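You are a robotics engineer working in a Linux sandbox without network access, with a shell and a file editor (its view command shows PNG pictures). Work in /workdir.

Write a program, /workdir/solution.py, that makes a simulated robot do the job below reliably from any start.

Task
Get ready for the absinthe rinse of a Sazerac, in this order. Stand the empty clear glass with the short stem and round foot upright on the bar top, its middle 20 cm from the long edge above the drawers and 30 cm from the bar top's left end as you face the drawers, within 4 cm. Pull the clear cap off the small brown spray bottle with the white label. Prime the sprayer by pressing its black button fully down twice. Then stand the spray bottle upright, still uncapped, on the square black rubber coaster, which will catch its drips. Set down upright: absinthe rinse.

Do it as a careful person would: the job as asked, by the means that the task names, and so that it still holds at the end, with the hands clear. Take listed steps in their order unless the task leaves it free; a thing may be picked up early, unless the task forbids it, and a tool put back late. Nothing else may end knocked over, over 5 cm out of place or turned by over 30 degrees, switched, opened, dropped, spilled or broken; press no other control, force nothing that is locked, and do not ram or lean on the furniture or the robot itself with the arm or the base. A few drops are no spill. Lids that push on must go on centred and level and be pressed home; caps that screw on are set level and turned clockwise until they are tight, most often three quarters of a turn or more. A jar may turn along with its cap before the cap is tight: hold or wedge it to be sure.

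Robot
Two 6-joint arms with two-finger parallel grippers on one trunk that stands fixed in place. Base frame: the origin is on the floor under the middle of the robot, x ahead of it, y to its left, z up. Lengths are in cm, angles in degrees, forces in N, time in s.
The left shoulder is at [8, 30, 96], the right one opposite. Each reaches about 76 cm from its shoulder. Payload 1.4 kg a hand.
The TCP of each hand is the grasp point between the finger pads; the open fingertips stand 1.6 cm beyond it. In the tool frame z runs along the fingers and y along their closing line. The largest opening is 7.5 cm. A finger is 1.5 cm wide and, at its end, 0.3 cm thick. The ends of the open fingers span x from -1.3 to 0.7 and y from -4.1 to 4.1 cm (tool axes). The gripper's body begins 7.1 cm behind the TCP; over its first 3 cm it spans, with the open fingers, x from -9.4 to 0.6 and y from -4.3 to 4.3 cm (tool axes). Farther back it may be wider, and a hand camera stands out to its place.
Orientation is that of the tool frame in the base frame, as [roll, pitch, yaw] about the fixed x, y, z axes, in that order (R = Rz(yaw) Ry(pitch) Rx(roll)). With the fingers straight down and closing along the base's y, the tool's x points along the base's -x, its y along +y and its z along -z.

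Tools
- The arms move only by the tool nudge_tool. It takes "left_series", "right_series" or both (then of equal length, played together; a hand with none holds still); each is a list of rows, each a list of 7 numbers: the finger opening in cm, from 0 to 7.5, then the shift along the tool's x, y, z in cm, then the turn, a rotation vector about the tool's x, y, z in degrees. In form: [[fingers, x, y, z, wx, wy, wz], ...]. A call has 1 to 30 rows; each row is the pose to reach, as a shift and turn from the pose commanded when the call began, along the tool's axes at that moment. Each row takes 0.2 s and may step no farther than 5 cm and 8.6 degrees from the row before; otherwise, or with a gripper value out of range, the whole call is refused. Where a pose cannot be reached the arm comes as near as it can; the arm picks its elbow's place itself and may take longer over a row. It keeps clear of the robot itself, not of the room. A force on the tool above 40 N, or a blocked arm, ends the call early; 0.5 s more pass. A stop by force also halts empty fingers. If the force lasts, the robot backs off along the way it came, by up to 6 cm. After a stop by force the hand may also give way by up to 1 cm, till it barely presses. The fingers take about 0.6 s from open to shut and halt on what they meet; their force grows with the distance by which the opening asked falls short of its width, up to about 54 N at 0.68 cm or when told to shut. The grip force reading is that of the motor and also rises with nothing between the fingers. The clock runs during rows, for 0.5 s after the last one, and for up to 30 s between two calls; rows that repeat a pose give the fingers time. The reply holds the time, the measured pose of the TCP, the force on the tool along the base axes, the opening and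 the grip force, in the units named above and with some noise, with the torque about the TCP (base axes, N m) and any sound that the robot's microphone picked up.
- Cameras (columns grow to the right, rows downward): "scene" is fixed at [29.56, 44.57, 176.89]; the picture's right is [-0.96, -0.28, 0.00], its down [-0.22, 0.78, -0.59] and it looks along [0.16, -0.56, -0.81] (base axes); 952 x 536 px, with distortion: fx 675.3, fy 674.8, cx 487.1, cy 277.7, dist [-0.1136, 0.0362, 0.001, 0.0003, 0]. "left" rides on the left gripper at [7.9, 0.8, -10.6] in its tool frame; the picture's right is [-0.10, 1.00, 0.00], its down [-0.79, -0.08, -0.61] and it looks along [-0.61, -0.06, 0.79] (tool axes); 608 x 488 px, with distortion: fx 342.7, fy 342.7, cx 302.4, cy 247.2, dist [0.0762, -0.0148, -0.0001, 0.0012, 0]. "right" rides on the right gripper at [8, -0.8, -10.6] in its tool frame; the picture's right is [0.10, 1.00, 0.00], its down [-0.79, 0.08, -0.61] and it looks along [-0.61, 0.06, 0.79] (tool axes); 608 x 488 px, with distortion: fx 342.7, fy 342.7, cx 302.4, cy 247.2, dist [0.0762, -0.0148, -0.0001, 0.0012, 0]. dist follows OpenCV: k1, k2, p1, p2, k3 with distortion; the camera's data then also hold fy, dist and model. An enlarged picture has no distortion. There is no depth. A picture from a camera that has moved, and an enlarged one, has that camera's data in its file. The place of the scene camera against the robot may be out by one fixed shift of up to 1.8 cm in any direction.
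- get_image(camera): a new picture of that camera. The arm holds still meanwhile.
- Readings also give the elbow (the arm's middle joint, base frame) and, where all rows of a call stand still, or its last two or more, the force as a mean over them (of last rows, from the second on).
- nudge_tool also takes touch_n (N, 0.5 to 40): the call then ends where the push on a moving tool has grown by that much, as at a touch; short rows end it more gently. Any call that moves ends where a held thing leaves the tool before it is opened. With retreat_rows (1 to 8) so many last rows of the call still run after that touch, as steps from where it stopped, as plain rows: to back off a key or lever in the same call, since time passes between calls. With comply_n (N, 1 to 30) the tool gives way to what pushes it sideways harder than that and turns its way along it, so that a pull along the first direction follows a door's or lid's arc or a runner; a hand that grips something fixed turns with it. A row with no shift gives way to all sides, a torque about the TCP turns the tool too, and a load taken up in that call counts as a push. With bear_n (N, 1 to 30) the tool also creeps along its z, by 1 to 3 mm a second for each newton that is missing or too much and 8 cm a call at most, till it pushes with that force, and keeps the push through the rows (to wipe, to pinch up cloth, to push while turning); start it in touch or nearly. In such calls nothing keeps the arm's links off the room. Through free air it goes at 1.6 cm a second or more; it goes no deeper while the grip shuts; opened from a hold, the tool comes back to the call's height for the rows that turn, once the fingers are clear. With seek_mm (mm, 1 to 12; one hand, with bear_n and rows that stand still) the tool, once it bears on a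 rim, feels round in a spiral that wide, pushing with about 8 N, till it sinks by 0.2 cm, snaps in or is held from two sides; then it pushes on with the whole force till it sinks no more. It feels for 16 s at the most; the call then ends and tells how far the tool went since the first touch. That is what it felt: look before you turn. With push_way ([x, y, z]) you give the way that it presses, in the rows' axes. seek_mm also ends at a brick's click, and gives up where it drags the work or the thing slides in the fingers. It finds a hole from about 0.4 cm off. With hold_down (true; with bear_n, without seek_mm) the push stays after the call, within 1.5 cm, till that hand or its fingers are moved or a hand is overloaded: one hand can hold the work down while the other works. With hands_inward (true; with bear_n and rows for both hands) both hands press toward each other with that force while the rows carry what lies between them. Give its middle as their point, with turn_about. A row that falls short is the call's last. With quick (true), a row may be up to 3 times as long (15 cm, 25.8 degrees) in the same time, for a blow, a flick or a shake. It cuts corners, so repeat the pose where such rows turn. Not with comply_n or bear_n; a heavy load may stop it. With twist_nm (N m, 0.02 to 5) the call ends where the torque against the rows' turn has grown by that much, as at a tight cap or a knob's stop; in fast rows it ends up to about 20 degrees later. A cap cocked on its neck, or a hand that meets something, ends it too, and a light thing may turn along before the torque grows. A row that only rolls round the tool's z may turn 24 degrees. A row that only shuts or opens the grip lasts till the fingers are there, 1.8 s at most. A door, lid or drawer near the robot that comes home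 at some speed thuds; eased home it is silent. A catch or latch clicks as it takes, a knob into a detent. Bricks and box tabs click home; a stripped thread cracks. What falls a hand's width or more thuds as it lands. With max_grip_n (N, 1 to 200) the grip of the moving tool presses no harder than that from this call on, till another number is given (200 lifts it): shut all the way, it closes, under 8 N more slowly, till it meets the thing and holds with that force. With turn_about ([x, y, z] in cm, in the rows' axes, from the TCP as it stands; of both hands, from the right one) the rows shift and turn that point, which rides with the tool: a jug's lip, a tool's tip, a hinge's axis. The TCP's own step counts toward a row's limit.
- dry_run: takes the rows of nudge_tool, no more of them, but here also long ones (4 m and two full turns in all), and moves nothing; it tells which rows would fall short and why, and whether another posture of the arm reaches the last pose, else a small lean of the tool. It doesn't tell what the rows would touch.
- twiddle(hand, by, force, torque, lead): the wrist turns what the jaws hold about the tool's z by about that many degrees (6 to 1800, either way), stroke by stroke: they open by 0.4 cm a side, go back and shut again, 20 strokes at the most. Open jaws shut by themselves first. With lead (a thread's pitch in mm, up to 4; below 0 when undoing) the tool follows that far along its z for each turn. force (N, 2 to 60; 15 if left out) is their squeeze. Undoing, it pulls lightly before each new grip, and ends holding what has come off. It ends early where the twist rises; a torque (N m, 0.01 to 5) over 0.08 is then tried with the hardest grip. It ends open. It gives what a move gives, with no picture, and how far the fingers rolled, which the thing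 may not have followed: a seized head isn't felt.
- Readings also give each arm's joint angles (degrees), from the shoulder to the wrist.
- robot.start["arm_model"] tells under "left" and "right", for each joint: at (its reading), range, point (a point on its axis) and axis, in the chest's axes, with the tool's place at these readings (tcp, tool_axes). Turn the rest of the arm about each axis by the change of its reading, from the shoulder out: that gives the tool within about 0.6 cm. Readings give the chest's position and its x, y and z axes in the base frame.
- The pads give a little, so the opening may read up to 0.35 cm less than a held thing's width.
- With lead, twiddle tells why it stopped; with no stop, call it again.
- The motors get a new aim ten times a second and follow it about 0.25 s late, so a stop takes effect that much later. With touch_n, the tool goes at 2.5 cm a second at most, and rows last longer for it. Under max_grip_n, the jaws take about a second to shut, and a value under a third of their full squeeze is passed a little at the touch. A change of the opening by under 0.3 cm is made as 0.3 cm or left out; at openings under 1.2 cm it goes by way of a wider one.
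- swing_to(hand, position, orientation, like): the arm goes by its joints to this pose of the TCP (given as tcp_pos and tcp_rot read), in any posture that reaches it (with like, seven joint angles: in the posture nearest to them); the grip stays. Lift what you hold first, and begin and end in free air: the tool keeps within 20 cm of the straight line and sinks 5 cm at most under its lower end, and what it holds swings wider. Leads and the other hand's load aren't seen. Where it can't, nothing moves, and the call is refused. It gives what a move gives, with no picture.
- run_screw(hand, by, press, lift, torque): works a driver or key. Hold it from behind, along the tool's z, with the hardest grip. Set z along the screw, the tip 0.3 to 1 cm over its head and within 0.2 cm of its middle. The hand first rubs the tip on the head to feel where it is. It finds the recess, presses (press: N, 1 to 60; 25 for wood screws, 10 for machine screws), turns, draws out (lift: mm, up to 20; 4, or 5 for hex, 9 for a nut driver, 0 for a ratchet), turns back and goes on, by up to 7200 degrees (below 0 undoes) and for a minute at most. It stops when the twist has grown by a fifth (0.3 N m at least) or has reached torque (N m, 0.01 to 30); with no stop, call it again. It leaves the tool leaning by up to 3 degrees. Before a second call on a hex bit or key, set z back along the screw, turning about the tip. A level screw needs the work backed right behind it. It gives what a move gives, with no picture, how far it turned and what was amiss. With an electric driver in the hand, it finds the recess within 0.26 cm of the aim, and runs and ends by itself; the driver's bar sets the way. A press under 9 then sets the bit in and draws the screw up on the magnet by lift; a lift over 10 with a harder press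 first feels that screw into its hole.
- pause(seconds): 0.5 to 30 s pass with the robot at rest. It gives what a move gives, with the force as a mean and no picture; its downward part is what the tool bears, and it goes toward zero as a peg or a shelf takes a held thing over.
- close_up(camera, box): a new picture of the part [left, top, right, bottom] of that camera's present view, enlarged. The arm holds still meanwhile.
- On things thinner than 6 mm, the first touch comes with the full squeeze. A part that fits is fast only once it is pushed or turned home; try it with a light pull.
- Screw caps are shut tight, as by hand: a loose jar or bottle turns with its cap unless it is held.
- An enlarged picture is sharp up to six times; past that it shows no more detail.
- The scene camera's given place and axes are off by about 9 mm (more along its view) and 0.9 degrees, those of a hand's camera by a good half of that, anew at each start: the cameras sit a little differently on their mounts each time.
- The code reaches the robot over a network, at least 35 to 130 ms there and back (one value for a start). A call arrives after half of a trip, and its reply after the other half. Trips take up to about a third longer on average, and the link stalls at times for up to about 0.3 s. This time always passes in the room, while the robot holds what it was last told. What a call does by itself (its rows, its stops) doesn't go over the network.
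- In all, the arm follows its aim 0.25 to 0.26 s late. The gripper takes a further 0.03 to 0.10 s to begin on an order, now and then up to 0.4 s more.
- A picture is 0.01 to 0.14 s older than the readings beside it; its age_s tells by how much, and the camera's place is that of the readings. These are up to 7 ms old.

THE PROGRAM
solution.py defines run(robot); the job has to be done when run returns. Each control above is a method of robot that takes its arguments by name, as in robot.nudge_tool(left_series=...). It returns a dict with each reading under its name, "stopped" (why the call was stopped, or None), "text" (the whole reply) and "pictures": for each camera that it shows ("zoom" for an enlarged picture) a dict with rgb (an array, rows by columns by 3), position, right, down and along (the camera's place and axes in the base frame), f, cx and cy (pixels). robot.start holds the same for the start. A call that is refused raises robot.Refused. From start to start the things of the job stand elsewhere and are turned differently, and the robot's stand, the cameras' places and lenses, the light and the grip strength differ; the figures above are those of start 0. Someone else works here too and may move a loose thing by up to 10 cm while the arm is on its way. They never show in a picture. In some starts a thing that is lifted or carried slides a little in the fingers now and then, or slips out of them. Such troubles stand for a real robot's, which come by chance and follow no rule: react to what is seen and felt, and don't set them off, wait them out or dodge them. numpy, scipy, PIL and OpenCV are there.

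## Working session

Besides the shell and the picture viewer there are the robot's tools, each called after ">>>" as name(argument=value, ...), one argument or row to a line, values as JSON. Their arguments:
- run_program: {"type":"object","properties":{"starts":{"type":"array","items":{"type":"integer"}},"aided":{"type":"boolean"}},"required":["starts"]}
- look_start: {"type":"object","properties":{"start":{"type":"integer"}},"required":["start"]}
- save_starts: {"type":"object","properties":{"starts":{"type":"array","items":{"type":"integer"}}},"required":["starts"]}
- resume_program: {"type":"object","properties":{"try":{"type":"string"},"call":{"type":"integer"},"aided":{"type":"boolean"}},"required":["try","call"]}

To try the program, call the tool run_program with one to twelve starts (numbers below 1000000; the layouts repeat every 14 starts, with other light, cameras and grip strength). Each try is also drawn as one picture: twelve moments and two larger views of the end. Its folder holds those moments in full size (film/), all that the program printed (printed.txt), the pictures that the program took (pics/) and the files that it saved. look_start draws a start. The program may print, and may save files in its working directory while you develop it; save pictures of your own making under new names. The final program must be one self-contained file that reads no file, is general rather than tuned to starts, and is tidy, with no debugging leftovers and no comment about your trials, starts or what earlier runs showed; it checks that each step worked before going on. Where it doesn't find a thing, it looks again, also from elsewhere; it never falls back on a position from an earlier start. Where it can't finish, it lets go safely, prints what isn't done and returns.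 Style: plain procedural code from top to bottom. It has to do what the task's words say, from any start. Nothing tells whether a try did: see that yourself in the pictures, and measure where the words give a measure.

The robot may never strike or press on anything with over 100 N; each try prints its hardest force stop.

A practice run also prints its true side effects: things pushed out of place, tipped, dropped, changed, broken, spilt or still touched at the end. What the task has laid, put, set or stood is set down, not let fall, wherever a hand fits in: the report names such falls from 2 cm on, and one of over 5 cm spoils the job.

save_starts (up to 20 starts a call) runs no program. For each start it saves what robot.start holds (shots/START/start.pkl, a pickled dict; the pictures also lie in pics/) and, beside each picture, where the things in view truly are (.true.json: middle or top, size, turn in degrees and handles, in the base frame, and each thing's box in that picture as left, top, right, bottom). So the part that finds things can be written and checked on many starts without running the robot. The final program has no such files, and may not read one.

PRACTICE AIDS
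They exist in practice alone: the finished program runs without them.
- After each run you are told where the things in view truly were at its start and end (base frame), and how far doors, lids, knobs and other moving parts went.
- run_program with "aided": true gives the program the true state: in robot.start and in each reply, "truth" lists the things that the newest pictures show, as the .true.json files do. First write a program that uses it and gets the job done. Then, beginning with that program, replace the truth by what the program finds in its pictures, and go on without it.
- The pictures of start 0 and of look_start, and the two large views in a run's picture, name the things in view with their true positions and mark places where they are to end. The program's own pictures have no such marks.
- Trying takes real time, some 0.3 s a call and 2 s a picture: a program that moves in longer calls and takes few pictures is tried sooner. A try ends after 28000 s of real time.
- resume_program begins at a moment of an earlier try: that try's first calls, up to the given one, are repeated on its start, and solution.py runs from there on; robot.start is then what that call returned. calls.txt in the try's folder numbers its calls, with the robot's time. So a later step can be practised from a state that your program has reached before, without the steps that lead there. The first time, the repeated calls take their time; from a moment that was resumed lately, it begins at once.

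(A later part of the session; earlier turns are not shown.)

```bash
cd /workdir && wc -l src/*.py && cat src/60_job.py
```

```text
  276 src/10_base.py
   23 src/15_body.py
  237 src/20_camera.py
  148 src/30_find.py
  258 src/40_plan.py
  117 src/50_look.py
  299 src/60_job.py
 1358 total


# ---------------------------------------------------------------- handling things

WEIGHT = {'glass': 2.0, 'bottle': 1.0}
GRIP_WIDTHS = {'glass': (6.0, 7.35), 'bottle': (3.3, 4.2), 'cap': (1.6, 2.05), 'button': (0.8, 1.55)}
SIDE_SHAPE = {'glass': 'glass from the side', 'bottle': 'bottle'}
TOP_SHAPE = {'glass': 'glass from the side', 'bottle': 'sprayer'}


def holds(state, hand, name):
    least, most = GRIP_WIDTHS[name]
    return least < grip_width(state, hand) < most


def must_sight(state, hand, shape, expected, halves):
    base = sight(state, hand, shape, expected, halves)
    if base is None:
        raise InterruptedError(f'the {hand} hand does not see the {shape} where it should be')
    return base


def must_be_unmoved(state, names):
    if not unmoved(state, names):
        raise InterruptedError('something has been moved')


def set_out(state, hand, hold, base, yaw):
    """Readies a hand for a hold and notes that it is under way; returns the joint angles to come down to."""
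    set_grip(state, hand, hold['opening'])
    state['low'][hand] = {'hold': hold, 'approach': (hand, base, yaw), 'exit': None, 'carries': None}
    return motor_angles(state, hand, clear_pose(hold, base, yaw))


def come_down(state, hand, name, hold, yaw):
    """Comes down beside a standing thing in stages, and looks at each whether anything has been moved."""
    base = state['at'][name]
    clear = set_out(state, hand, hold, base, yaw)
    for rise, step in ((16.0, 3.5), (7.5, 1.5)):
        swing(state, hand, [raised(hand, clear, rise)], step)
        must_be_unmoved(state, THINGS)
    if not find(state, scene_view(state, [base], 12), name):
        must_sight(state, hand, TOP_SHAPE[name], base, (5, 6, 1.2))
    swing(state, hand, [clear], 1.5)
    return must_sight(state, hand, SIDE_SHAPE[name], base, (5, 6, 1.2))


def come_opposite(state, hand, hold, yaw):
    """Comes down beside the top of the bottle that the other hand holds."""
    clear = set_out(state, hand, hold, state['at']['bottle'], yaw)
    swing(state, hand, [raised(hand, clear)])
    must_be_unmoved(state, ['glass'])
    swing(state, hand, [clear], 1.5)
    return must_sight(state, hand, 'bottle', state['at']['bottle'], (1.6, 1.6, 1.2))


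def reach(state, hand, base, yaw, back=0.0):
    """Goes straight to the hold on a thing, or to `back` cm short of it."""
    low = state['low'][hand]
    low['exit'], pose = clear_pose(low['hold'], base, yaw), hold_pose(low['hold'], base, yaw, back)
    move(state, hand, [true_pose(state, hand), pose], 0.8)
    settle(state, hand)
    if np.linalg.norm((true_pose(state, hand) - pose)[:3]) > 2:
        raise InterruptedError(f'the {hand} hand does not get to its hold')


def go_in(state, hand, base, yaw, shape, halves=(0.8, 0.8, 0.8)):
    """Lines the hand up by sight just before the thing and goes in to the hold; returns where it sees the foot."""
    for _ in range(3):
        reach(state, hand, base, yaw, state['low'][hand]['hold']['stand_off'] / 2.5)
        aimed, base = base, must_sight(state, hand, shape, base, halves)
        if abs((base - aimed) @ heading(yaw + 90)) < 0.3:
            break
    reach(state, hand, base, yaw)
    return base


def back_out(state, hand):
    """Backs a hand away from the thing that it was at, raises it and parks it."""
    low = state['low'][hand]
    if low:
        if low['exit'] is not None:
            here, lift = true_pose(state, hand), np.array([0, 0, low['hold']['lift'], 0, 0])
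            move(state, hand, [here, here + lift, low['exit'] + lift], 0.8)
            low['exit'] = None
        lowest = body(state, hand, state['aim'][hand])[0][:18, 2].min()
        swing(state, hand, [raised(hand, state['aim'][hand], max(BAR_Z + 19 - lowest, 0))], 2.0)
        state['low'][hand] = None
    park(state, hand)


def take(state, hand, name, hold, yaw, force):
    """Grips a standing thing, following it if a finger has brushed it on; returns where the hand sees its foot."""
    base = go_in(state, hand, come_down(state, hand, name, hold, yaw), yaw, SIDE_SHAPE[name])
    seen = must_sight(state, hand, SIDE_SHAPE[name], base, (1.6, 0.8, 0.4))
    if (seen - base) @ heading(yaw) > 0.6:
        base = np.append(seen[:2], base[2])
        reach(state, hand, base, yaw)
    set_grip(state, hand, 0, force)
    if not holds(state, hand, name):
        raise InterruptedError(f'the {name} is not between the fingers')
    return base


def held_foot(state, hand):
    """Where the foot of the carried thing is if it has not slid in the fingers."""
    hold, here = state['low'][hand]['hold'], true_pose(state, hand)
    return here[:3] + hold['short'] * heading(here[3]) - hold['height'] * UP


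def foot_height(state, hand):
    """How high the carried thing hangs over the bar top; by sight, since it may have slid."""
    low, foot = state['low'][hand], held_foot(state, hand)
    seen = sight(state, hand, SIDE_SHAPE[low['carries']], foot, (1.6, 0.8, 2.0)) if low['carries'] != 'cap' else None
    return (foot if seen is None else seen)[2] - low['floor']


def set_down(state, hand):
    """Lowers the carried thing until it stands, and lets go of it."""
    here = true_pose(state, hand)
    move(state, hand, [here, here - [0, 0, max(foot_height(state, hand) - 0.3, 0), 0, 0]], 0.5)
    bear(state, hand, 2.5, 0.7)
    let_go(state, hand)


def let_go(state, hand):
    """Opens the hand with no push left in the arm; its way out is then straight back, as far as there is room."""
    low = state['low'][hand]
    relax(state, hand)
    if low['hold'] is not BUTTON_HOLD:
        set_grip(state, hand, max(low['hold']['opening'], min(grip_width(state, hand) + 1.5, OPEN)))
    if low['carries']:
        here, foot = true_pose(state, hand), held_foot(state, hand)
        if low['carries'] == 'glass' and foot[2] - low['floor'] > 0.4:
            # The glass widens upward: if it has slid, the fingers go down again to where they clear it.
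            move(state, hand, [here, here - [0, 0, foot[2] - low['floor'], 0, 0]], 0.5)
            settle(state, hand, 0.3)
            here = true_pose(state, hand)
        backs = np.linspace(low['hold']['stand_off'], 0, 5)[:, None]
        poses = here + np.hstack([HOVER * UP - backs * heading(here[3]), 0 * backs, 0 * backs])
        angles = motor_angles(state, hand, poses)
        room = arm_room(state, hand, angles, grip_width(state, hand), without(state['at'], low['carries']))
        room = np.minimum(room, joint_room(state, hand, angles) + 0.3)
        state['at'][low['carries']] = np.append(foot[:2], BAR_Z)
        low.update(exit=poses[np.minimum(room, 0.3).argmax()], carries=None)


def carry(state, name, route):
    """Picks a thing up, carries it over the bar top along the route, leg by leg, and sets it down."""
    hand, hold, yaws = route['hand'], route['hold'], route['yaws']
    base = take(state, hand, name, hold, yaws[0], 30)
    bases = np.vstack([np.append(base[:2], BAR_Z), route['bases'][1:]])
    poses = hold_pose(hold, bases, yaws, up=base[2] - BAR_Z + CARRY)
    for _ in range(2):
        poses[1:-1] = (poses[:-2] + 2 * poses[1:-1] + poses[2:]) / 4
    state['low'][hand].update(carries=name, floor=base[2])
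    bear(state, hand, -WEIGHT[name], 1.0)
    move(state, hand, [true_pose(state, hand), poses[0]], 0.6)
    along = np.append(0, np.cumsum(np.linalg.norm(np.diff(bases, axis=0), axis=1)))
    others = [other for other in THINGS if other != name]
    for leg in np.array_split(np.arange(len(poses)), int(along[-1] / LEG) + 1):
        if not holds(state, hand, name):
            raise InterruptedError(f'the {name} has slid out of its hold')
        if not unmoved(state, others):
            things = without(state['at'], name)
            if (carrying_room(state, hand, hold, name, bases[leg[0]:], yaws[leg[0]:], things).min() < 0.7
                    or np.isinf(docking(state, hand, hold, bases[-1:], yaws[-1:], things)[0])):
                raise InterruptedError('something has been moved into the way')
        poses[:, 2] += np.clip(CARRY - 1 - foot_height(state, hand), 0, 1)
        move(state, hand, poses[leg], 1.2)
    settle(state, hand, 0.3)
    set_down(state, hand)
    back_out(state, hand)


def pull_cap(state, holder, yaw):
    """While the holder bears the bottle down on the bar top, the other hand pulls the cap off and stands it aside."""
    hand = OTHER[holder]
    place, place_yaw = cap_place(state, hand, yaw)
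    base = go_in(state, hand, come_opposite(state, hand, CAP_HOLD, yaw), yaw, 'bottle')
    set_grip(state, hand, 0, 30)
    if 'pop' in state['heard'] and holds(state, hand, 'button'):
        state['uncapped'] = True
        raise InterruptedError('the cap has already fallen off')
    if not holds(state, hand, 'cap'):
        raise InterruptedError('the cap is not between the fingers')
    height = true_pose(state, hand)[2]
    for force in range(4, int(-CAP_HOLD['load']) + 1, 2):
        bear(state, holder, force + 3)
        bear(state, hand, -force)
        if true_pose(state, hand)[2] - height > 2.2 + 0.08 * force:
            break
    else:
        raise InterruptedError('the cap does not come off')
    state['low'][hand]['exit'] = None
    free = motor_angles(state, hand, hold_pose(CAP_HOLD, base, yaw, 3, 3.5))
    send(state, hand, np.linspace(state['aim'][hand], free, force // 2 + 3)[1:], 0.0)
    bear(state, holder, 5)
    if not holds(state, hand, 'cap'):
        raise InterruptedError('the fingers lost the cap')
    state['uncapped'] = True
    above = motor_angles(state, hand, hold_pose(CAP_DOWN_HOLD, place, place_yaw, up=base[2] - BAR_Z + 1.5))
    state['low'][hand].update(hold=CAP_DOWN_HOLD, carries='cap', floor=base[2])
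    swing(state, hand, [raised(hand, above, 12), above], 2.0)
    settle(state, hand, 0.3)
    set_down(state, hand)
    back_out(state, hand)


def presses(state):
    """How often the button was heard to go down."""
    return state['heard'].count('click')


def prime(state, hand, yaw):
    """Presses the button with the flat underside of the shut fingers, harder until it clicks and then home."""
    go_in(state, hand, come_opposite(state, hand, BUTTON_HOLD, yaw), yaw, 'sprayer', (0, 0.8, 0.8))
    for done in range(presses(state), 2):
        for force in range(2, int(BUTTON_HOLD['load']) + 1, 2):
            bear(state, hand, force)
            if presses(state) > done:
                bear(state, hand, min(1.35 * force + 4, BUTTON_HOLD['load']), 1.5)
                break
        bear(state, hand, 0)
        settle(state, hand, 0.25)
        if presses(state) == done:
            raise InterruptedError('the button did not click')
    back_out(state, hand)


def stand_clear(state):
    """Sets down what is carried, lets go and parks both hands; one that holds the bottle for the other goes last."""
    for hand in sorted(HANDS, key=lambda each: bool(state['low'][each]) and state['low'][each]['hold'] is BODY_HOLD):
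        low = state['low'][hand]
        if low and low['carries'] and holds(state, hand, low['carries']):
            set_down(state, hand)
        elif low and (low['carries'] or low['exit'] is not None):
            let_go(state, hand)
        back_out(state, hand)


# ---------------------------------------------------------------- the job

STEPS = ('stand the glass in its place', 'pull the cap off', 'press the button twice',
         'stand the bottle on the coaster')
ROUNDS = 18


def to_do(state):
    """The steps that are not done yet, in their order."""
    glass, bottle, coaster = (state['at'].get(name, np.nan) for name in THINGS)
    done = (np.linalg.norm(glass - state.get('goal', np.nan)) < 1.2, state['uncapped'], presses(state) >= 2,
            np.linalg.norm(bottle - coaster) < 1.6)
    return [step for step, is_done in zip(STEPS, done) if not is_done]


def do_step(state, step):
    if step == STEPS[0]:
        carry(state, *glass_plan(state))
    elif step == STEPS[-1]:
        trips = trips_to(state, 'bottle', state['at']['coaster'], without(state['at'], 'bottle'))[1]
        if not trips:
            raise RuntimeError('the bottle cannot be carried to the coaster')
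        carry(state, 'bottle', trips[0])
    else:
        holder, yaw, other_yaw, route = work_plan(state)
        if route:
            carry(state, 'bottle', route)
            return
        take(state, holder, 'bottle', BODY_HOLD, yaw, 45)
        bear(state, holder, 6)
        if not state['uncapped']:
            pull_cap(state, holder, other_yaw)
        prime(state, OTHER[holder], other_yaw)
        stand_clear(state)


def run(robot):
    state = new_state(robot)
    for _ in range(ROUNDS):
        try:
            stand_clear(state)
            if 'goal' not in state:
                survey(state)
            look(state)
            if not to_do(state):
                print('Done.')
                return
            do_step(state, to_do(state)[0])
        except (InterruptedError, robot.Refused) as trouble:
            print(f'Beginning the step anew: {trouble}.')
            state['failed'] += [low['approach'] for low in state['low'].values() if low]
        except RuntimeError as trouble:
            print(f'Giving up: {trouble}.')
            break
    for _ in range(3):
        with contextlib.suppress(InterruptedError, robot.Refused):
            stand_clear(state)
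    print('Not done: ' + '; '.join(to_do(state) or ['the last look at the result']) + '.')
```

```bash
cd /workdir && cat src/10_base.py && cat src/40_plan.py
```

```text
"""Absinthe rinse: place the glass, uncap and prime the atomiser, stand it on its coaster.

Lengths are in cm and angles in degrees, in the robot's base frame. A hand's pose is
(x, y, z, yaw, tilt): the fingers point towards `yaw`, raised by `tilt` from straight down,
and close along a level line.
"""
import contextlib

import cv2
import numpy as np
from scipy.optimize import least_squares
from scipy.sparse import csgraph, csr_matrix
from scipy.spatial import cKDTree
from scipy.spatial.transform import Rotation

BAR_Z, SLAB, COASTER_HEIGHT = 93.0, 4.0, 0.4
RADIUS = {'glass': 3.85, 'bottle': 1.95, 'cap': 1.0, 'coaster': 6.0, 'holder': 11.0}
HEIGHT = {'glass': 11.6, 'bottle': 12.3, 'cap': 2.3, 'holder': 24.0}
HANDS = ('left', 'right')
OUTWARD = {'left': 1.0, 'right': -1.0}
ARM_BASE = {'left': np.array([6.0, 30.0, 96.0]), 'right': np.array([6.0, -30.0, 96.0])}
UPPER_ARM, FOREARM, WRIST_LINK, ELBOW_KINK, LEAST_BEND = 26.4, 25.23, 7.39, 13.76, 8.0
WRIST_TO_TCP = np.array([4.35, 0.0, 16.66])
FRICTION = np.array([0.15, 0.55, 0.4, 0.3, 0.3, 0.25])
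STIFFNESS = np.array([80.0, 80.0, 80.0, 10.0, 10.0, 10.0])
MOST_TWIST, MOST_LEAD = 35.0, 20.5
OPEN = 7.5
UP = np.array([0.0, 0.0, 1.0])


# ---------------------------------------------------------------- kinematics

def turn(vector):
    return Rotation.from_rotvec(vector, degrees=True).as_matrix()


def heading(yaw):
    yaw = np.radians(yaw)
    return np.stack([np.cos(yaw), np.sin(yaw), 0 * yaw], -1)


def bearing(vector):
    return np.degrees(np.arctan2(vector[..., 1], vector[..., 0]))


def tool_axes(pose):
    ahead, tilt = heading(pose[..., 3]), np.radians(pose[..., 4:5])
    x = -np.cos(tilt) * ahead - np.sin(tilt) * UP
    z = np.sin(tilt) * ahead - np.cos(tilt) * UP
    return np.stack([x, np.cross(z, x), z], -1)


def joint_angles(hand, tcp, axes, least_bend=0.0):
    """The six joint angles for a tool pose, or for the nearest one where it is too far."""
    x, y, z = axes[..., 0], axes[..., 1], axes[..., 2]
    centre = tcp - axes @ WRIST_TO_TCP - ARM_BASE[hand]
    swing = bearing(centre)
    ahead, across = heading(swing), heading(swing + 90)
    side = np.arcsin(np.clip((z * across).sum(-1), -1, 1))
    pitch = np.arctan2((z * ahead).sum(-1), z[..., 2]) % (2 * np.pi)
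    out = np.hypot(centre[..., 0], centre[..., 1]) - 2.0 - WRIST_LINK * np.sin(pitch)
    high = centre[..., 2] - WRIST_LINK * np.cos(pitch)
    stretch = (out ** 2 + high ** 2 - UPPER_ARM ** 2 - FOREARM ** 2) / (2 * UPPER_ARM * FOREARM)
    bend = np.arccos(np.clip(stretch, -1, np.cos(np.radians(least_bend))))
    shoulder = np.arctan2(out, high) - np.arctan2(FOREARM * np.sin(bend), UPPER_ARM + FOREARM * np.cos(bend))
    elbow = bend + np.radians(ELBOW_KINK)
    back = -np.cos(pitch)[..., None] * ahead + np.sin(pitch)[..., None] * UP
    roll = np.arctan2((back * y).sum(-1), -(back * x).sum(-1))
    angles = [np.radians(swing), shoulder, elbow, pitch - shoulder - elbow, side, roll]
    return np.degrees(np.stack(angles, -1))


def arm_frames(hand, angles):
    """TCP and tool axes for joint angles, and the shoulder, elbow, wrist and wrist centre."""
    ahead, across = heading(angles[..., 0]), heading(angles[..., 0] + 90)
    shoulder, elbow, wrist, side, roll = (np.radians(angles[..., k:k + 1]) for k in range(1, 6))
    pitch = shoulder + elbow + wrist
    joints = [ARM_BASE[hand] + 2.0 * ahead]
    for length, slope in ((UPPER_ARM, shoulder), (FOREARM, shoulder + elbow - np.radians(ELBOW_KINK)),
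                          (WRIST_LINK, pitch)):
        link = np.sin(slope) * ahead + np.cos(slope) * UP
        joints.append(joints[-1] + length * link)
    z = np.cos(side) * link + np.sin(side) * across
    back = -np.cos(pitch) * ahead + np.sin(pitch) * UP
    x = -np.cos(roll) * back - np.sin(roll) * np.cross(z, back)
    axes = np.stack([x, np.cross(z, x), z], -1)
    return joints[-1] + axes @ WRIST_TO_TCP, axes, joints


def joint_errors(state, hand, angles):
    """By how much each joint truly stands off its reading: a steady offset and sag under gravity."""
    lever = np.sin(np.radians(np.cumsum(angles[..., 1:4], -1) - [0, ELBOW_KINK, 0]))
    torque = np.cumsum((lever * [8.5, 5.0, 1.4])[..., ::-1], -1)[..., ::-1]
    errors = np.zeros(angles.shape) + state['offsets'][hand]
    errors[..., 1:4] += state['sag'] * (torque - [9.0, 5.5, 0.9])
    return errors


def read_pose(reply, hand):
    axes = Rotation.from_euler('xyz', reply[hand + '_tcp_rot'], degrees=True).as_matrix()
    return np.array(reply[hand + '_tcp_pos'], float), axes


def read_angles(state, hand):
    return joint_angles(hand, *read_pose(state['reply'], hand))


def true_pose(state, hand):
    angles = read_angles(state, hand)
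    tcp, axes, _ = arm_frames(hand, angles + joint_errors(state, hand, angles))
    yaw = bearing(axes[:, 1]) - 90
    tilt = np.degrees(np.arctan2(axes[:, 2] @ heading(yaw), -axes[2, 2]))
    return np.array([*tcp, (yaw + 180) % 360 - 180, tilt])


def motor_angles(state, hand, poses):
    """The joint readings at which the hand truly has these poses."""
    angles = joint_angles(hand, poses[..., :3], tool_axes(poses), LEAST_BEND)
    return angles - joint_errors(state, hand, angles)


# ---------------------------------------------------------------- motion

def ask(state, control, **arguments):
    """Calls one of the robot's controls, and keeps its newest readings and what it heard."""
    reply = getattr(state['robot'], control)(**arguments)
    state['heard'] += str(reply.get('heard', ''))
    if 'left_tcp_pos' in reply:
        state['reply'] = reply
    if reply.get('stopped'):
        for hand in HANDS:
            take_stock(state, hand)
        raise InterruptedError(f"the robot {reply['stopped']}")
    return reply


def take_stock(state, hand):
    """Takes the arm's command to be where the arm stands, as it about is at the start and after a stop."""
    state['command'][hand] = read_pose(state['reply'], hand)
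    state['aim'][hand], state['lead'][hand], state['press'][hand] = read_angles(state, hand), np.zeros(6), 0.0
    state['unsure'].add(hand)


def make_sure(state, hand):
    """Rows count from the last command; where that is not known exactly, gives it outright. For free air only."""
    if hand in state['unsure']:
        tcp, axes = state['command'][hand]
        with contextlib.suppress(state['robot'].Refused):
            ask(state, 'swing_to', hand=hand, position=tcp.tolist(), like=list(state['reply'][hand + '_joint angles']),
                orientation=Rotation.from_matrix(axes).as_euler('xyz', degrees=True).tolist())
            state['unsure'].discard(hand)


def lead_for(lead, change):
    """Each joint's command leads by its friction in the way that the joint is to go."""
    return np.where(change > 0, np.maximum(lead, np.minimum(lead + 10 * change, FRICTION)),
                    np.minimum(lead, np.maximum(lead + 10 * change, -FRICTION)))


def windup(hand, angles):
    """How far each joint's command must lead for the hand to press down with 1 N."""
    tcp = arm_frames(hand, angles)[0]
    drops = tcp[..., None, 2] - arm_frames(hand, angles[..., None, :] + 0.01 * np.eye(6))[0][..., 2]
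    return np.degrees(drops / 100 / np.radians(0.01) / STIFFNESS)


def strength(hand, angles):
    """The most that the hand can press or pull with before its command leads so far that the arm counts as blocked."""
    tcp, axes, _ = arm_frames(hand, angles)
    led_tcp, led_axes, _ = arm_frames(hand, angles + windup(hand, angles))
    twist = np.degrees(np.linalg.norm(led_axes - axes, axis=(-2, -1)) / np.sqrt(2))
    return np.minimum(MOST_TWIST / twist, MOST_LEAD / np.linalg.norm(led_tcp - tcp, axis=-1))


def send(state, hand, angles, press=None):
    """Plays joint angles on one arm, a row each, while its downward force goes over to `press`."""
    angles, leads = np.array(angles), [state['lead'][hand]]
    for change in np.diff([state['aim'][hand], *angles], axis=0):
        leads.append(lead_for(leads[-1], change))
    forces = np.linspace(state['press'][hand], state['press'][hand] if press is None else press, len(leads))
    tcps, frames, _ = arm_frames(hand, angles + leads[1:] + forces[1:, None] * windup(hand, angles))
    for first in range(0, len(angles), 30):
        end, (origin, axes) = min(first + 30, len(angles)), state['command'][hand]
        shifts = (tcps[first:end] - origin) @ axes
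        turns = Rotation.from_matrix(axes.T @ frames[first:end]).as_rotvec(degrees=True)
        rows = [[state['grip'][hand], *row] for row in np.round(np.hstack([shifts, turns]), 4).tolist()]
        reply = ask(state, 'nudge_tool', **{hand + '_series': rows})
        state['command'][hand] = tcps[end - 1], frames[end - 1]
        state['aim'][hand], state['lead'][hand], state['press'][hand] = angles[end - 1], leads[end], forces[end]
        if any('out of reach' in key for key in reply):
            state['unsure'].add(hand)
            raise InterruptedError(f'the {hand} hand did not reach its aim')


def subdivided(points, count):
    return np.vstack([np.linspace(a, b, count, endpoint=False) for a, b in zip(points, points[1:])] + [points[-1]])


def joint_path(hand, waypoints, step):
    """Rows through joint angles that start and end gently, at most about `step` cm or 2 `step` degrees apart."""
    fine = subdivided(waypoints, 12)
    tcps, frames, _ = arm_frames(hand, fine)
    turns = Rotation.from_matrix(frames[:-1].transpose(0, 2, 1) @ frames[1:]).magnitude()
    sizes = np.max([np.linalg.norm(np.diff(tcps, axis=0), axis=1), np.degrees(turns) / 2,
                    np.abs(np.diff(fine, axis=0)).max(1) / 3], 0)
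    along = np.append(0, np.cumsum(sizes + 1e-9))
    count = int(along[-1] / step) + 3
    speeds = np.minimum(1.0, np.minimum(np.arange(1, count + 1), np.arange(count, 0, -1)) / 3)
    marks = along[-1] * np.cumsum(speeds) / speeds.sum()
    return np.stack([np.interp(marks, along, column) for column in fine.T], 1)


def swing(state, hand, waypoints, step=3.5, press=None):
    """Moves through joint angles."""
    send(state, hand, joint_path(hand, [state['aim'][hand], *waypoints], step), press)


def move(state, hand, poses, step=1.0):
    """Moves through poses; those that follow each other are joined by straight lines."""
    poses = np.array(poses, float)
    poses[:, 3] = np.unwrap(poses[:, 3], period=360)
    swing(state, hand, motor_angles(state, hand, subdivided(poses, 4)), step)


def settle(state, hand, tolerance=0.12):
    """The soft joints stop short of their aim: lets the command lead further until the hand is there."""
    aim = state['aim'][hand]
    for _ in range(4):
        if np.linalg.norm(arm_frames(hand, aim)[0] - read_pose(state['reply'], hand)[0]) < tolerance:
            return
        lead, error = state['lead'][hand], np.clip(aim - read_angles(state, hand), -0.6, 0.6)
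        lead = np.where(error > 0, np.maximum(lead + error, lead_for(lead, error)),
                        np.minimum(lead + error, lead_for(lead, error)))
        state['lead'][hand] = np.clip(lead, -FRICTION - 0.8, FRICTION + 0.8)
        send(state, hand, [aim])


def bear(state, hand, force, rate=2.0):
    """Presses down with `force` N, or pulls up below zero, where the hand is aimed; `rate` N a row."""
    force = np.copysign(min(abs(force), strength(hand, state['aim'][hand])), force)
    count = int(abs(force - state['press'][hand]) / rate) + 1
    send(state, hand, [state['aim'][hand]] * count, force)


def relax(state, hand):
    """Brings the command back to where the arm stands, so that the hand pushes on nothing."""
    if abs(state['press'][hand]) > 3:
        bear(state, hand, np.copysign(3, state['press'][hand]))
    state['aim'][hand], state['lead'][hand] = read_angles(state, hand), np.zeros(6)
    send(state, hand, [state['aim'][hand]] * 2, 0.0)


def set_grip(state, hand, opening, force=30):
    state['grip'][hand] = float(opening)
    ask(state, 'nudge_tool', **{hand + '_series': [[float(opening), 0, 0, 0, 0, 0, 0]] * 3}, max_grip_n=force)


def grip_width(state, hand):
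    return state['reply'][hand + '_grip_width']


def polar_pose(hand, swing, reach, z, tilt, skew=0.0):
    """A pose given from the arm's base; `swing` and `skew` count outward, away from the other arm."""
    swing, skew = OUTWARD[hand] * swing, OUTWARD[hand] * skew
    return np.array([*(ARM_BASE[hand] + reach * heading(swing))[:2], z, swing + skew, tilt])


def new_state(robot):
    state = {'robot': robot, 'reply': robot.start, 'grip': dict.fromkeys(HANDS, OPEN), 'sag': np.zeros(3),
             'offsets': {hand: np.zeros(6) for hand in HANDS}, 'scene_error': np.zeros(7), 'mount': {},
             'mount_error': {hand: np.zeros(3) for hand in HANDS}, 'matched': [], 'command': {}, 'aim': {}, 'lead': {},
             'press': {}, 'low': dict.fromkeys(HANDS), 'unsure': set(), 'failed': [], 'heard': '', 'at': {},
             'uncapped': False}
    for hand in HANDS:
        take_stock(state, hand)
    return state


# ---------------------------------------------------------------- planning

JOINT_LIMITS = np.array([[-150, -88, ELBOW_KINK + LEAST_BEND, -88, -88, -118], [150, 118, 145, 88, 88, 118]])
PARKED = {hand: np.array([30.0 * OUTWARD[hand], -35, 110, 82, 0, 0]) for hand in HANDS}
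OTHER = dict(zip(HANDS, HANDS[::-1]))
SKEWS = np.arange(-70.0, 71.0, 10.0)
OFF_OPPOSITE = np.array([0.0, 20.0, 40.0])
WANTED_STRENGTH = 27.0
CARRY, LEG, HOVER, ARM_PLAY, FREE_DEPTH = 2.5, 12.0, 0.6, 0.5, 42.0
EXTRA_TRIP, FAILED_BEFORE = 120.0, 50.0

# A hold: the hand's tilt, the TCP's height over the thing's foot and how far it stays short of its axis; from how
# far back the hand comes in and how wide open, and how far it rises before it leaves; the most it bears down; and
# what the hold costs in a plan.
GLASS_HOLDS = [dict(tilt=tilt, height=height, short=short, stand_off=7.0, opening=OPEN, lift=0.0, load=0.0, cost=cost)
               for tilt, height, short, cost in ((65, 6.1, 0.55, 0), (70, 7.1, 0.7, 25), (75, 8.2, 0.9, 200),
                                                 (80, 9.1, 1.2, 500))]
BODY_HOLD = dict(tilt=67, height=6.3, short=0.4, stand_off=5.5, opening=6.4, lift=0.0, load=34.0, cost=0)
CAP_HOLD = dict(tilt=50, height=11.95, short=0.65, stand_off=4.0, opening=3.0, lift=3.0, load=-32.0, cost=0)
CAP_DOWN_HOLD = dict(CAP_HOLD, height=1.9, lift=0.0, load=0.0)
BUTTON_HOLD = dict(tilt=78, height=13.9, short=-0.4, stand_off=6.0, opening=0.0, lift=4.0, load=36.0, cost=0,
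                   at_first=dict(tilt=50, height=11.5))
HOLDS = {'glass': GLASS_HOLDS, 'bottle': [BODY_HOLD]}


def hold_pose(hold, base, yaw, back=0.0, up=0.0):
    """The hand's pose for a hold on a thing that stands at `base`."""
    yaw = np.asarray(yaw, float)
    tcp = base + (hold['height'] + up) * UP - (hold['short'] + back) * heading(yaw)
    return np.concatenate([tcp, np.stack([yaw, np.full(yaw.shape, hold['tilt'])], -1)], -1)


def clear_pose(hold, base, yaw):
    """The pose from which the hand goes in to a hold, with the whole thing in view of its camera."""
    return hold_pose(dict(hold, **hold.get('at_first', {})), base, yaw, hold['stand_off'], HOVER)


def raised(hand, angles, rise=16.0):
    """The arm leaned back from these angles until its wrist has risen by about `rise`."""
    wrist = arm_frames(hand, angles)[2][2]
    lean = np.degrees(rise / np.linalg.norm((wrist - ARM_BASE[hand])[..., :2], axis=-1, keepdims=True))
    return np.minimum(angles + lean * [0, -1, 0, 1, 0, 0], JOINT_LIMITS[1] - 3)


def gaps(centres, radii, base, name):
    """Distances from balls to a thing that stands at `base`."""
    offsets = centres - base
    beside = np.hypot(offsets[..., 0], offsets[..., 1]) - RADIUS[name]
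    return np.hypot(np.maximum(beside, 0), np.maximum(offsets[..., 2] - HEIGHT[name], 0)) - radii


def arm_room(state, hand, angles, opening, things):
    """How clear the arm stays of the things and of the other arm, which is parked."""
    centres, radii = body(state, hand, angles, opening)
    parked = arm_frames(OTHER[hand], PARKED[OTHER[hand]])[0]
    room = np.linalg.norm((centres - parked)[..., :2], axis=-1) - radii - 11
    for name in things.keys() & HEIGHT.keys():
        room = np.minimum(room, gaps(centres, radii, things[name], name) - ARM_PLAY)
    return room.min(-1)


def joint_room(state, hand, angles):
    """How clear the joints stay of their limits, and the arm of its true full stretch; 3 degrees count as 1 cm."""
    bend = (angles + joint_errors(state, hand, angles) - JOINT_LIMITS[0])[..., 2:3]
    return np.concatenate([angles - JOINT_LIMITS[0], JOINT_LIMITS[1] - angles, bend], -1).min(-1) / 3


def floor_room(bases, name, things):
    """How clear a thing at each of `bases` stays of the other things."""
    return np.min([np.linalg.norm((bases - place)[..., :2], axis=-1) - RADIUS[name] - RADIUS[other]
                   for other, place in things.items()] + [np.full(bases.shape[:-1], 99.0)], 0)


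def price(room):
    return np.where(room > 0.7, 400 * np.exp(-np.maximum(room, 0)), np.inf)


def without(things, *names):
    return {name: place for name, place in things.items() if name not in names}


def docking(state, hand, hold, bases, yaws, things):
    """What it costs to come down beside each of `bases`, go in at its yaw and bear on the hold.

    An approach that has failed costs more each time, so that the next try comes from another side."""
    costs = np.full(len(bases), np.inf)
    held, clear = (motor_angles(state, hand, pose(hold, bases, yaws)) for pose in (hold_pose, clear_pose))
    reached = joint_room(state, hand, np.stack([held, clear])).min(0) > 0.7
    held, clear = held[reached], clear[reached]
    stretch = joint_room(state, hand, np.stack([held, clear, held + hold['load'] * windup(hand, held)])).min(0)
    way = np.concatenate([np.linspace(held, clear, 4), np.linspace(clear, raised(hand, clear), 9)[1:-1]])
    room = np.min([arm_room(state, hand, angles, hold['opening'], things) for angles in way], 0)
    costs[reached] = hold['cost'] + price(stretch) + price(room) + 0.2 * np.abs(held[:, 4])
    for failed_hand, base, yaw in state['failed']:
        alike = (np.linalg.norm(bases - base, axis=1) < 3) & (heading(yaws) @ heading(yaw) > 0.96)
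        costs += FAILED_BEFORE * (alike & (failed_hand == hand))
    return costs


def carrying_room(state, hand, hold, name, bases, yaws, things):
    """How clear the arm and what it carries stay of the other things, over each of `bases`."""
    angles = motor_angles(state, hand, hold_pose(hold, bases, yaws, up=CARRY / 2))
    return np.minimum(arm_room(state, hand, angles, 2 * RADIUS[name], things),
                      floor_room(bases, name, without(things, 'coaster')))


def bar_spots(state, name):
    """A lattice of places on the front part of the bar top, clear of its borders."""
    margin = RADIUS[name] + 3
    depth, along = np.mgrid[margin:FREE_DEPTH:2.0, margin:115:2.0].reshape(2, -1, 1)
    return state['corner'] + depth * heading(state['bar_yaw']) - along * heading(state['bar_yaw'] + 90)


def lane(state, place):
    """The places that lead straight forward to the lattice from one that lies behind it."""
    behind = (place - state['corner']) @ heading(state['bar_yaw']) - FREE_DEPTH
    return place - np.arange(2.0, behind + 4, 2.0)[:, None] * heading(state['bar_yaw'])


def roadmap(state, hand, hold, name, spots, things):
    """For one hand and hold: the cost of carrying the thing from each of the first two spots to all spots and yaws."""
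    bases, skews = np.repeat(spots, len(SKEWS), 0), np.tile(SKEWS, len(spots))
    yaws = bearing(bases - ARM_BASE[hand]) + skews
    stretch = joint_room(state, hand, motor_angles(state, hand, hold_pose(hold, bases, yaws)))
    nodes = np.flatnonzero(stretch > 0.3)
    toll = (1 + price(carrying_room(state, hand, hold, name, bases[nodes], yaws[nodes], things)) / 15
            + 6 * np.exp(-stretch[nodes]) + 2 * (floor_room(bases[nodes], name, things) < 0))
    nodes, toll = nodes[np.isfinite(toll)], toll[np.isfinite(toll)]
    dock = np.full(len(bases), np.inf)
    dock[nodes] = docking(state, hand, hold, bases[nodes], yaws[nodes], things)
    points = np.column_stack([bases[nodes, :2], skews[nodes] / 5])
    a, b = cKDTree(points).query_pairs(3.5, output_type='ndarray').T
    weights = (np.linalg.norm(points[a] - points[b], axis=1) + 0.01) * (toll[a] + toll[b]) / 2
    ends = np.flatnonzero(np.isfinite(dock[:2 * len(SKEWS)]))
    graph = csr_matrix((np.concatenate([weights, weights, dock[ends]]),
                        (np.concatenate([nodes[a], nodes[b], len(bases) + ends // len(SKEWS)]),
                         np.concatenate([nodes[b], nodes[a], ends]))), shape=(len(bases) + 2,) * 2)
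    costs, previous = csgraph.dijkstra(graph, indices=[len(bases), len(bases) + 1], return_predecessors=True)
    return {'hand': hand, 'hold': hold, 'bases': bases, 'yaws': yaws, 'dock': dock, 'previous': previous,
            'costs': (costs[:, :-2] + dock).reshape(2, len(spots), len(SKEWS))}


def chart(state, name, target, things):
    """All spots, the first two being the thing's place and `target`; the roadmaps; and the cost from both to each."""
    spots = np.vstack([state['at'][name], target, bar_spots(state, name), lane(state, state['at'][name]),
                       lane(state, target)])
    maps = [roadmap(state, hand, hold, name, spots, things) for hand in HANDS for hold in HOLDS[name]]
    costs = np.min([each['costs'] for each in maps], (0, 3)) + EXTRA_TRIP
    costs[:, 2:] += price(floor_room(spots[2:], name, things))
    costs[0, 0] = costs[1, 1] = 0.0
    return spots, maps, costs


def trip(maps, end, spot):
    """The cheapest way to carry the thing from the first or second spot to another one."""
    best = min(maps, key=lambda each: each['costs'][end, spot].min())
    nodes = [spot * len(SKEWS) + best['costs'][end, spot].argmin()]
    while 0 <= best['previous'][end, nodes[0]] < len(best['bases']):
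        nodes.insert(0, best['previous'][end, nodes[0]])
    return {'hand': best['hand'], 'hold': best['hold'], 'bases': best['bases'][nodes], 'yaws': best['yaws'][nodes]}


def trips_to(state, name, target, things):
    """The cost and the trips that take a thing to `target`: one, or two with a change of grip or hand between."""
    _, maps, costs = chart(state, name, target, things)
    spot = 1 + costs[:, 1:].sum(0).argmin()
    if not np.isfinite(costs[:, spot].sum()):
        return np.inf, []
    return costs[:, spot].sum(), [trip(maps, 0, spot)] + [trip(maps, 1, spot)] * int(spot != 1)


def berth(state, spots, name, carried, trips):
    """How clear a thing at each of the spots would stay of the trips of another."""
    room = np.full(len(spots), 99.0)
    for each in trips:
        for base, yaw in zip(each['bases'], each['yaws']):
            poses = [hold_pose(each['hold'], base, yaw, back) for back in (0, each['hold']['stand_off'])]
            balls = body(state, each['hand'], motor_angles(state, each['hand'], np.array(poses)))
            room = np.min([room, gaps(*balls, spots[:, None, None], name).min((1, 2)),
                           floor_room(spots, name, {carried: base})], 0)
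    return room


def weakness(state, hand, hold, bases, yaws):
    """What it costs that the arm cannot press or pull as hard in a hold as a stiff cap or button may need."""
    held = motor_angles(state, hand, hold_pose(hold, bases, yaws))
    return 12 * np.maximum(WANTED_STRENGTH - strength(hand, held), 0) ** 2


def facing(state, holder, bases, yaws, things):
    """The cost and the yaw for the other hand to work on the bottle's top, as nearly opposite the holder as suits."""
    options = yaws + 180 - OUTWARD[holder] * OFF_OPPOSITE[:, None]
    costs = 2 * OFF_OPPOSITE[:, None] + weakness(state, holder, BODY_HOLD, bases, yaws)
    for hold in (CAP_HOLD, BUTTON_HOLD):
        costs += [docking(state, OTHER[holder], hold, bases, own, things)
                  + weakness(state, OTHER[holder], hold, bases, own) for own in options]
    return costs.min(0), options[costs.argmin(0), np.arange(len(yaws))]


def work_chart(state, things):
    """The bottle's chart, and by hand, spot and yaw the cost of holding it there for the other hand."""
    spots, maps, costs = chart(state, 'bottle', things['coaster'], things)
    work = np.array([each['dock'] for each in maps])
    for each, own in zip(maps, work):
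        nodes = np.isfinite(own) & (floor_room(each['bases'], 'bottle', things) > 0)
        own[~nodes] = np.inf
        own[nodes] += facing(state, each['hand'], each['bases'][nodes], each['yaws'][nodes], things)[0]
    return maps, costs, work.reshape(len(maps), len(spots), -1) + np.minimum(costs[1], 1000)[:, None] / 2


def work_plan(state):
    """The hand that is to hold the bottle, its yaw and the other's, and the trip to a fit spot if one is needed."""
    things = without(state['at'], 'bottle')
    maps, costs, work = work_chart(state, things)
    totals = work + costs[0, :, None]
    if not np.isfinite(totals.min()):
        raise RuntimeError('there is no place where both hands can work on the bottle')
    which, spot, skew = np.unravel_index(totals.argmin(), totals.shape)
    holder, node = maps[which]['hand'], [spot * len(SKEWS) + skew]
    yaws = maps[which]['yaws'][node]
    other_yaws = facing(state, holder, maps[which]['bases'][node], yaws, things)[1]
    return holder, yaws[0], other_yaws[0], trip(maps, 0, spot) if spot else None


def glass_plan(state):
    """What to carry next, and how, to get the glass to its goal: the bottle, if that is or would get in the way."""
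    things = without(state['at'], 'glass')
    cost, trips = trips_to(state, 'glass', state['goal'], things)
    free_cost, free_trips = trips_to(state, 'glass', state['goal'], without(things, 'bottle'))
    _, later, work = work_chart(state, dict(without(things, 'bottle'), glass=state['goal']))
    work = work.min((0, 2))
    spots, maps, first = chart(state, 'bottle', things['coaster'], without(state['at'], 'bottle'))
    aside = (first[0] + price(berth(state, spots, 'bottle', 'glass', free_trips) / 1.5)
             + np.minimum(work, work.min() + later[1]))[2:]
    if free_cost + aside.min() + EXTRA_TRIP < cost + (later[0] + work).min():
        return 'bottle', trip(maps, 0, 2 + aside.argmin())
    if not trips:
        raise RuntimeError('the glass cannot be carried to its place')
    return 'glass', trips[0]


def cap_place(state, hand, yaw):
    """A free place for the cap on the side of the hand that holds it, and the hand's yaw there."""
    spots = bar_spots(state, 'cap')
    bottle, coaster = state['at']['bottle'], state['at']['coaster']
    things = dict(state['at'], holder=bottle - 12 * heading(true_pose(state, OTHER[hand])[3]))
    spots = spots[(spots - bottle) @ heading(yaw) < -8]
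    bases = np.repeat(spots, len(SKEWS), 0)
    yaws = bearing(bases - ARM_BASE[hand]) + np.tile(SKEWS, len(spots))
    off_way = np.linalg.norm(bases[:, None] - np.linspace(bottle, coaster, 8), axis=2).min(1)
    costs = (docking(state, hand, CAP_DOWN_HOLD, bases, yaws, things) + price(floor_room(bases, 'cap', things))
             + 300 * np.exp(-off_way / 4) + 2 * np.linalg.norm(bases - bottle, axis=1)
             + 100 * np.exp(-(bases - state['corner']) @ heading(state['bar_yaw']) / 4))
    if not np.isfinite(costs.min()):
        raise RuntimeError('there is no free place for the cap')
    return bases[costs.argmin()], yaws[costs.argmin()]
```

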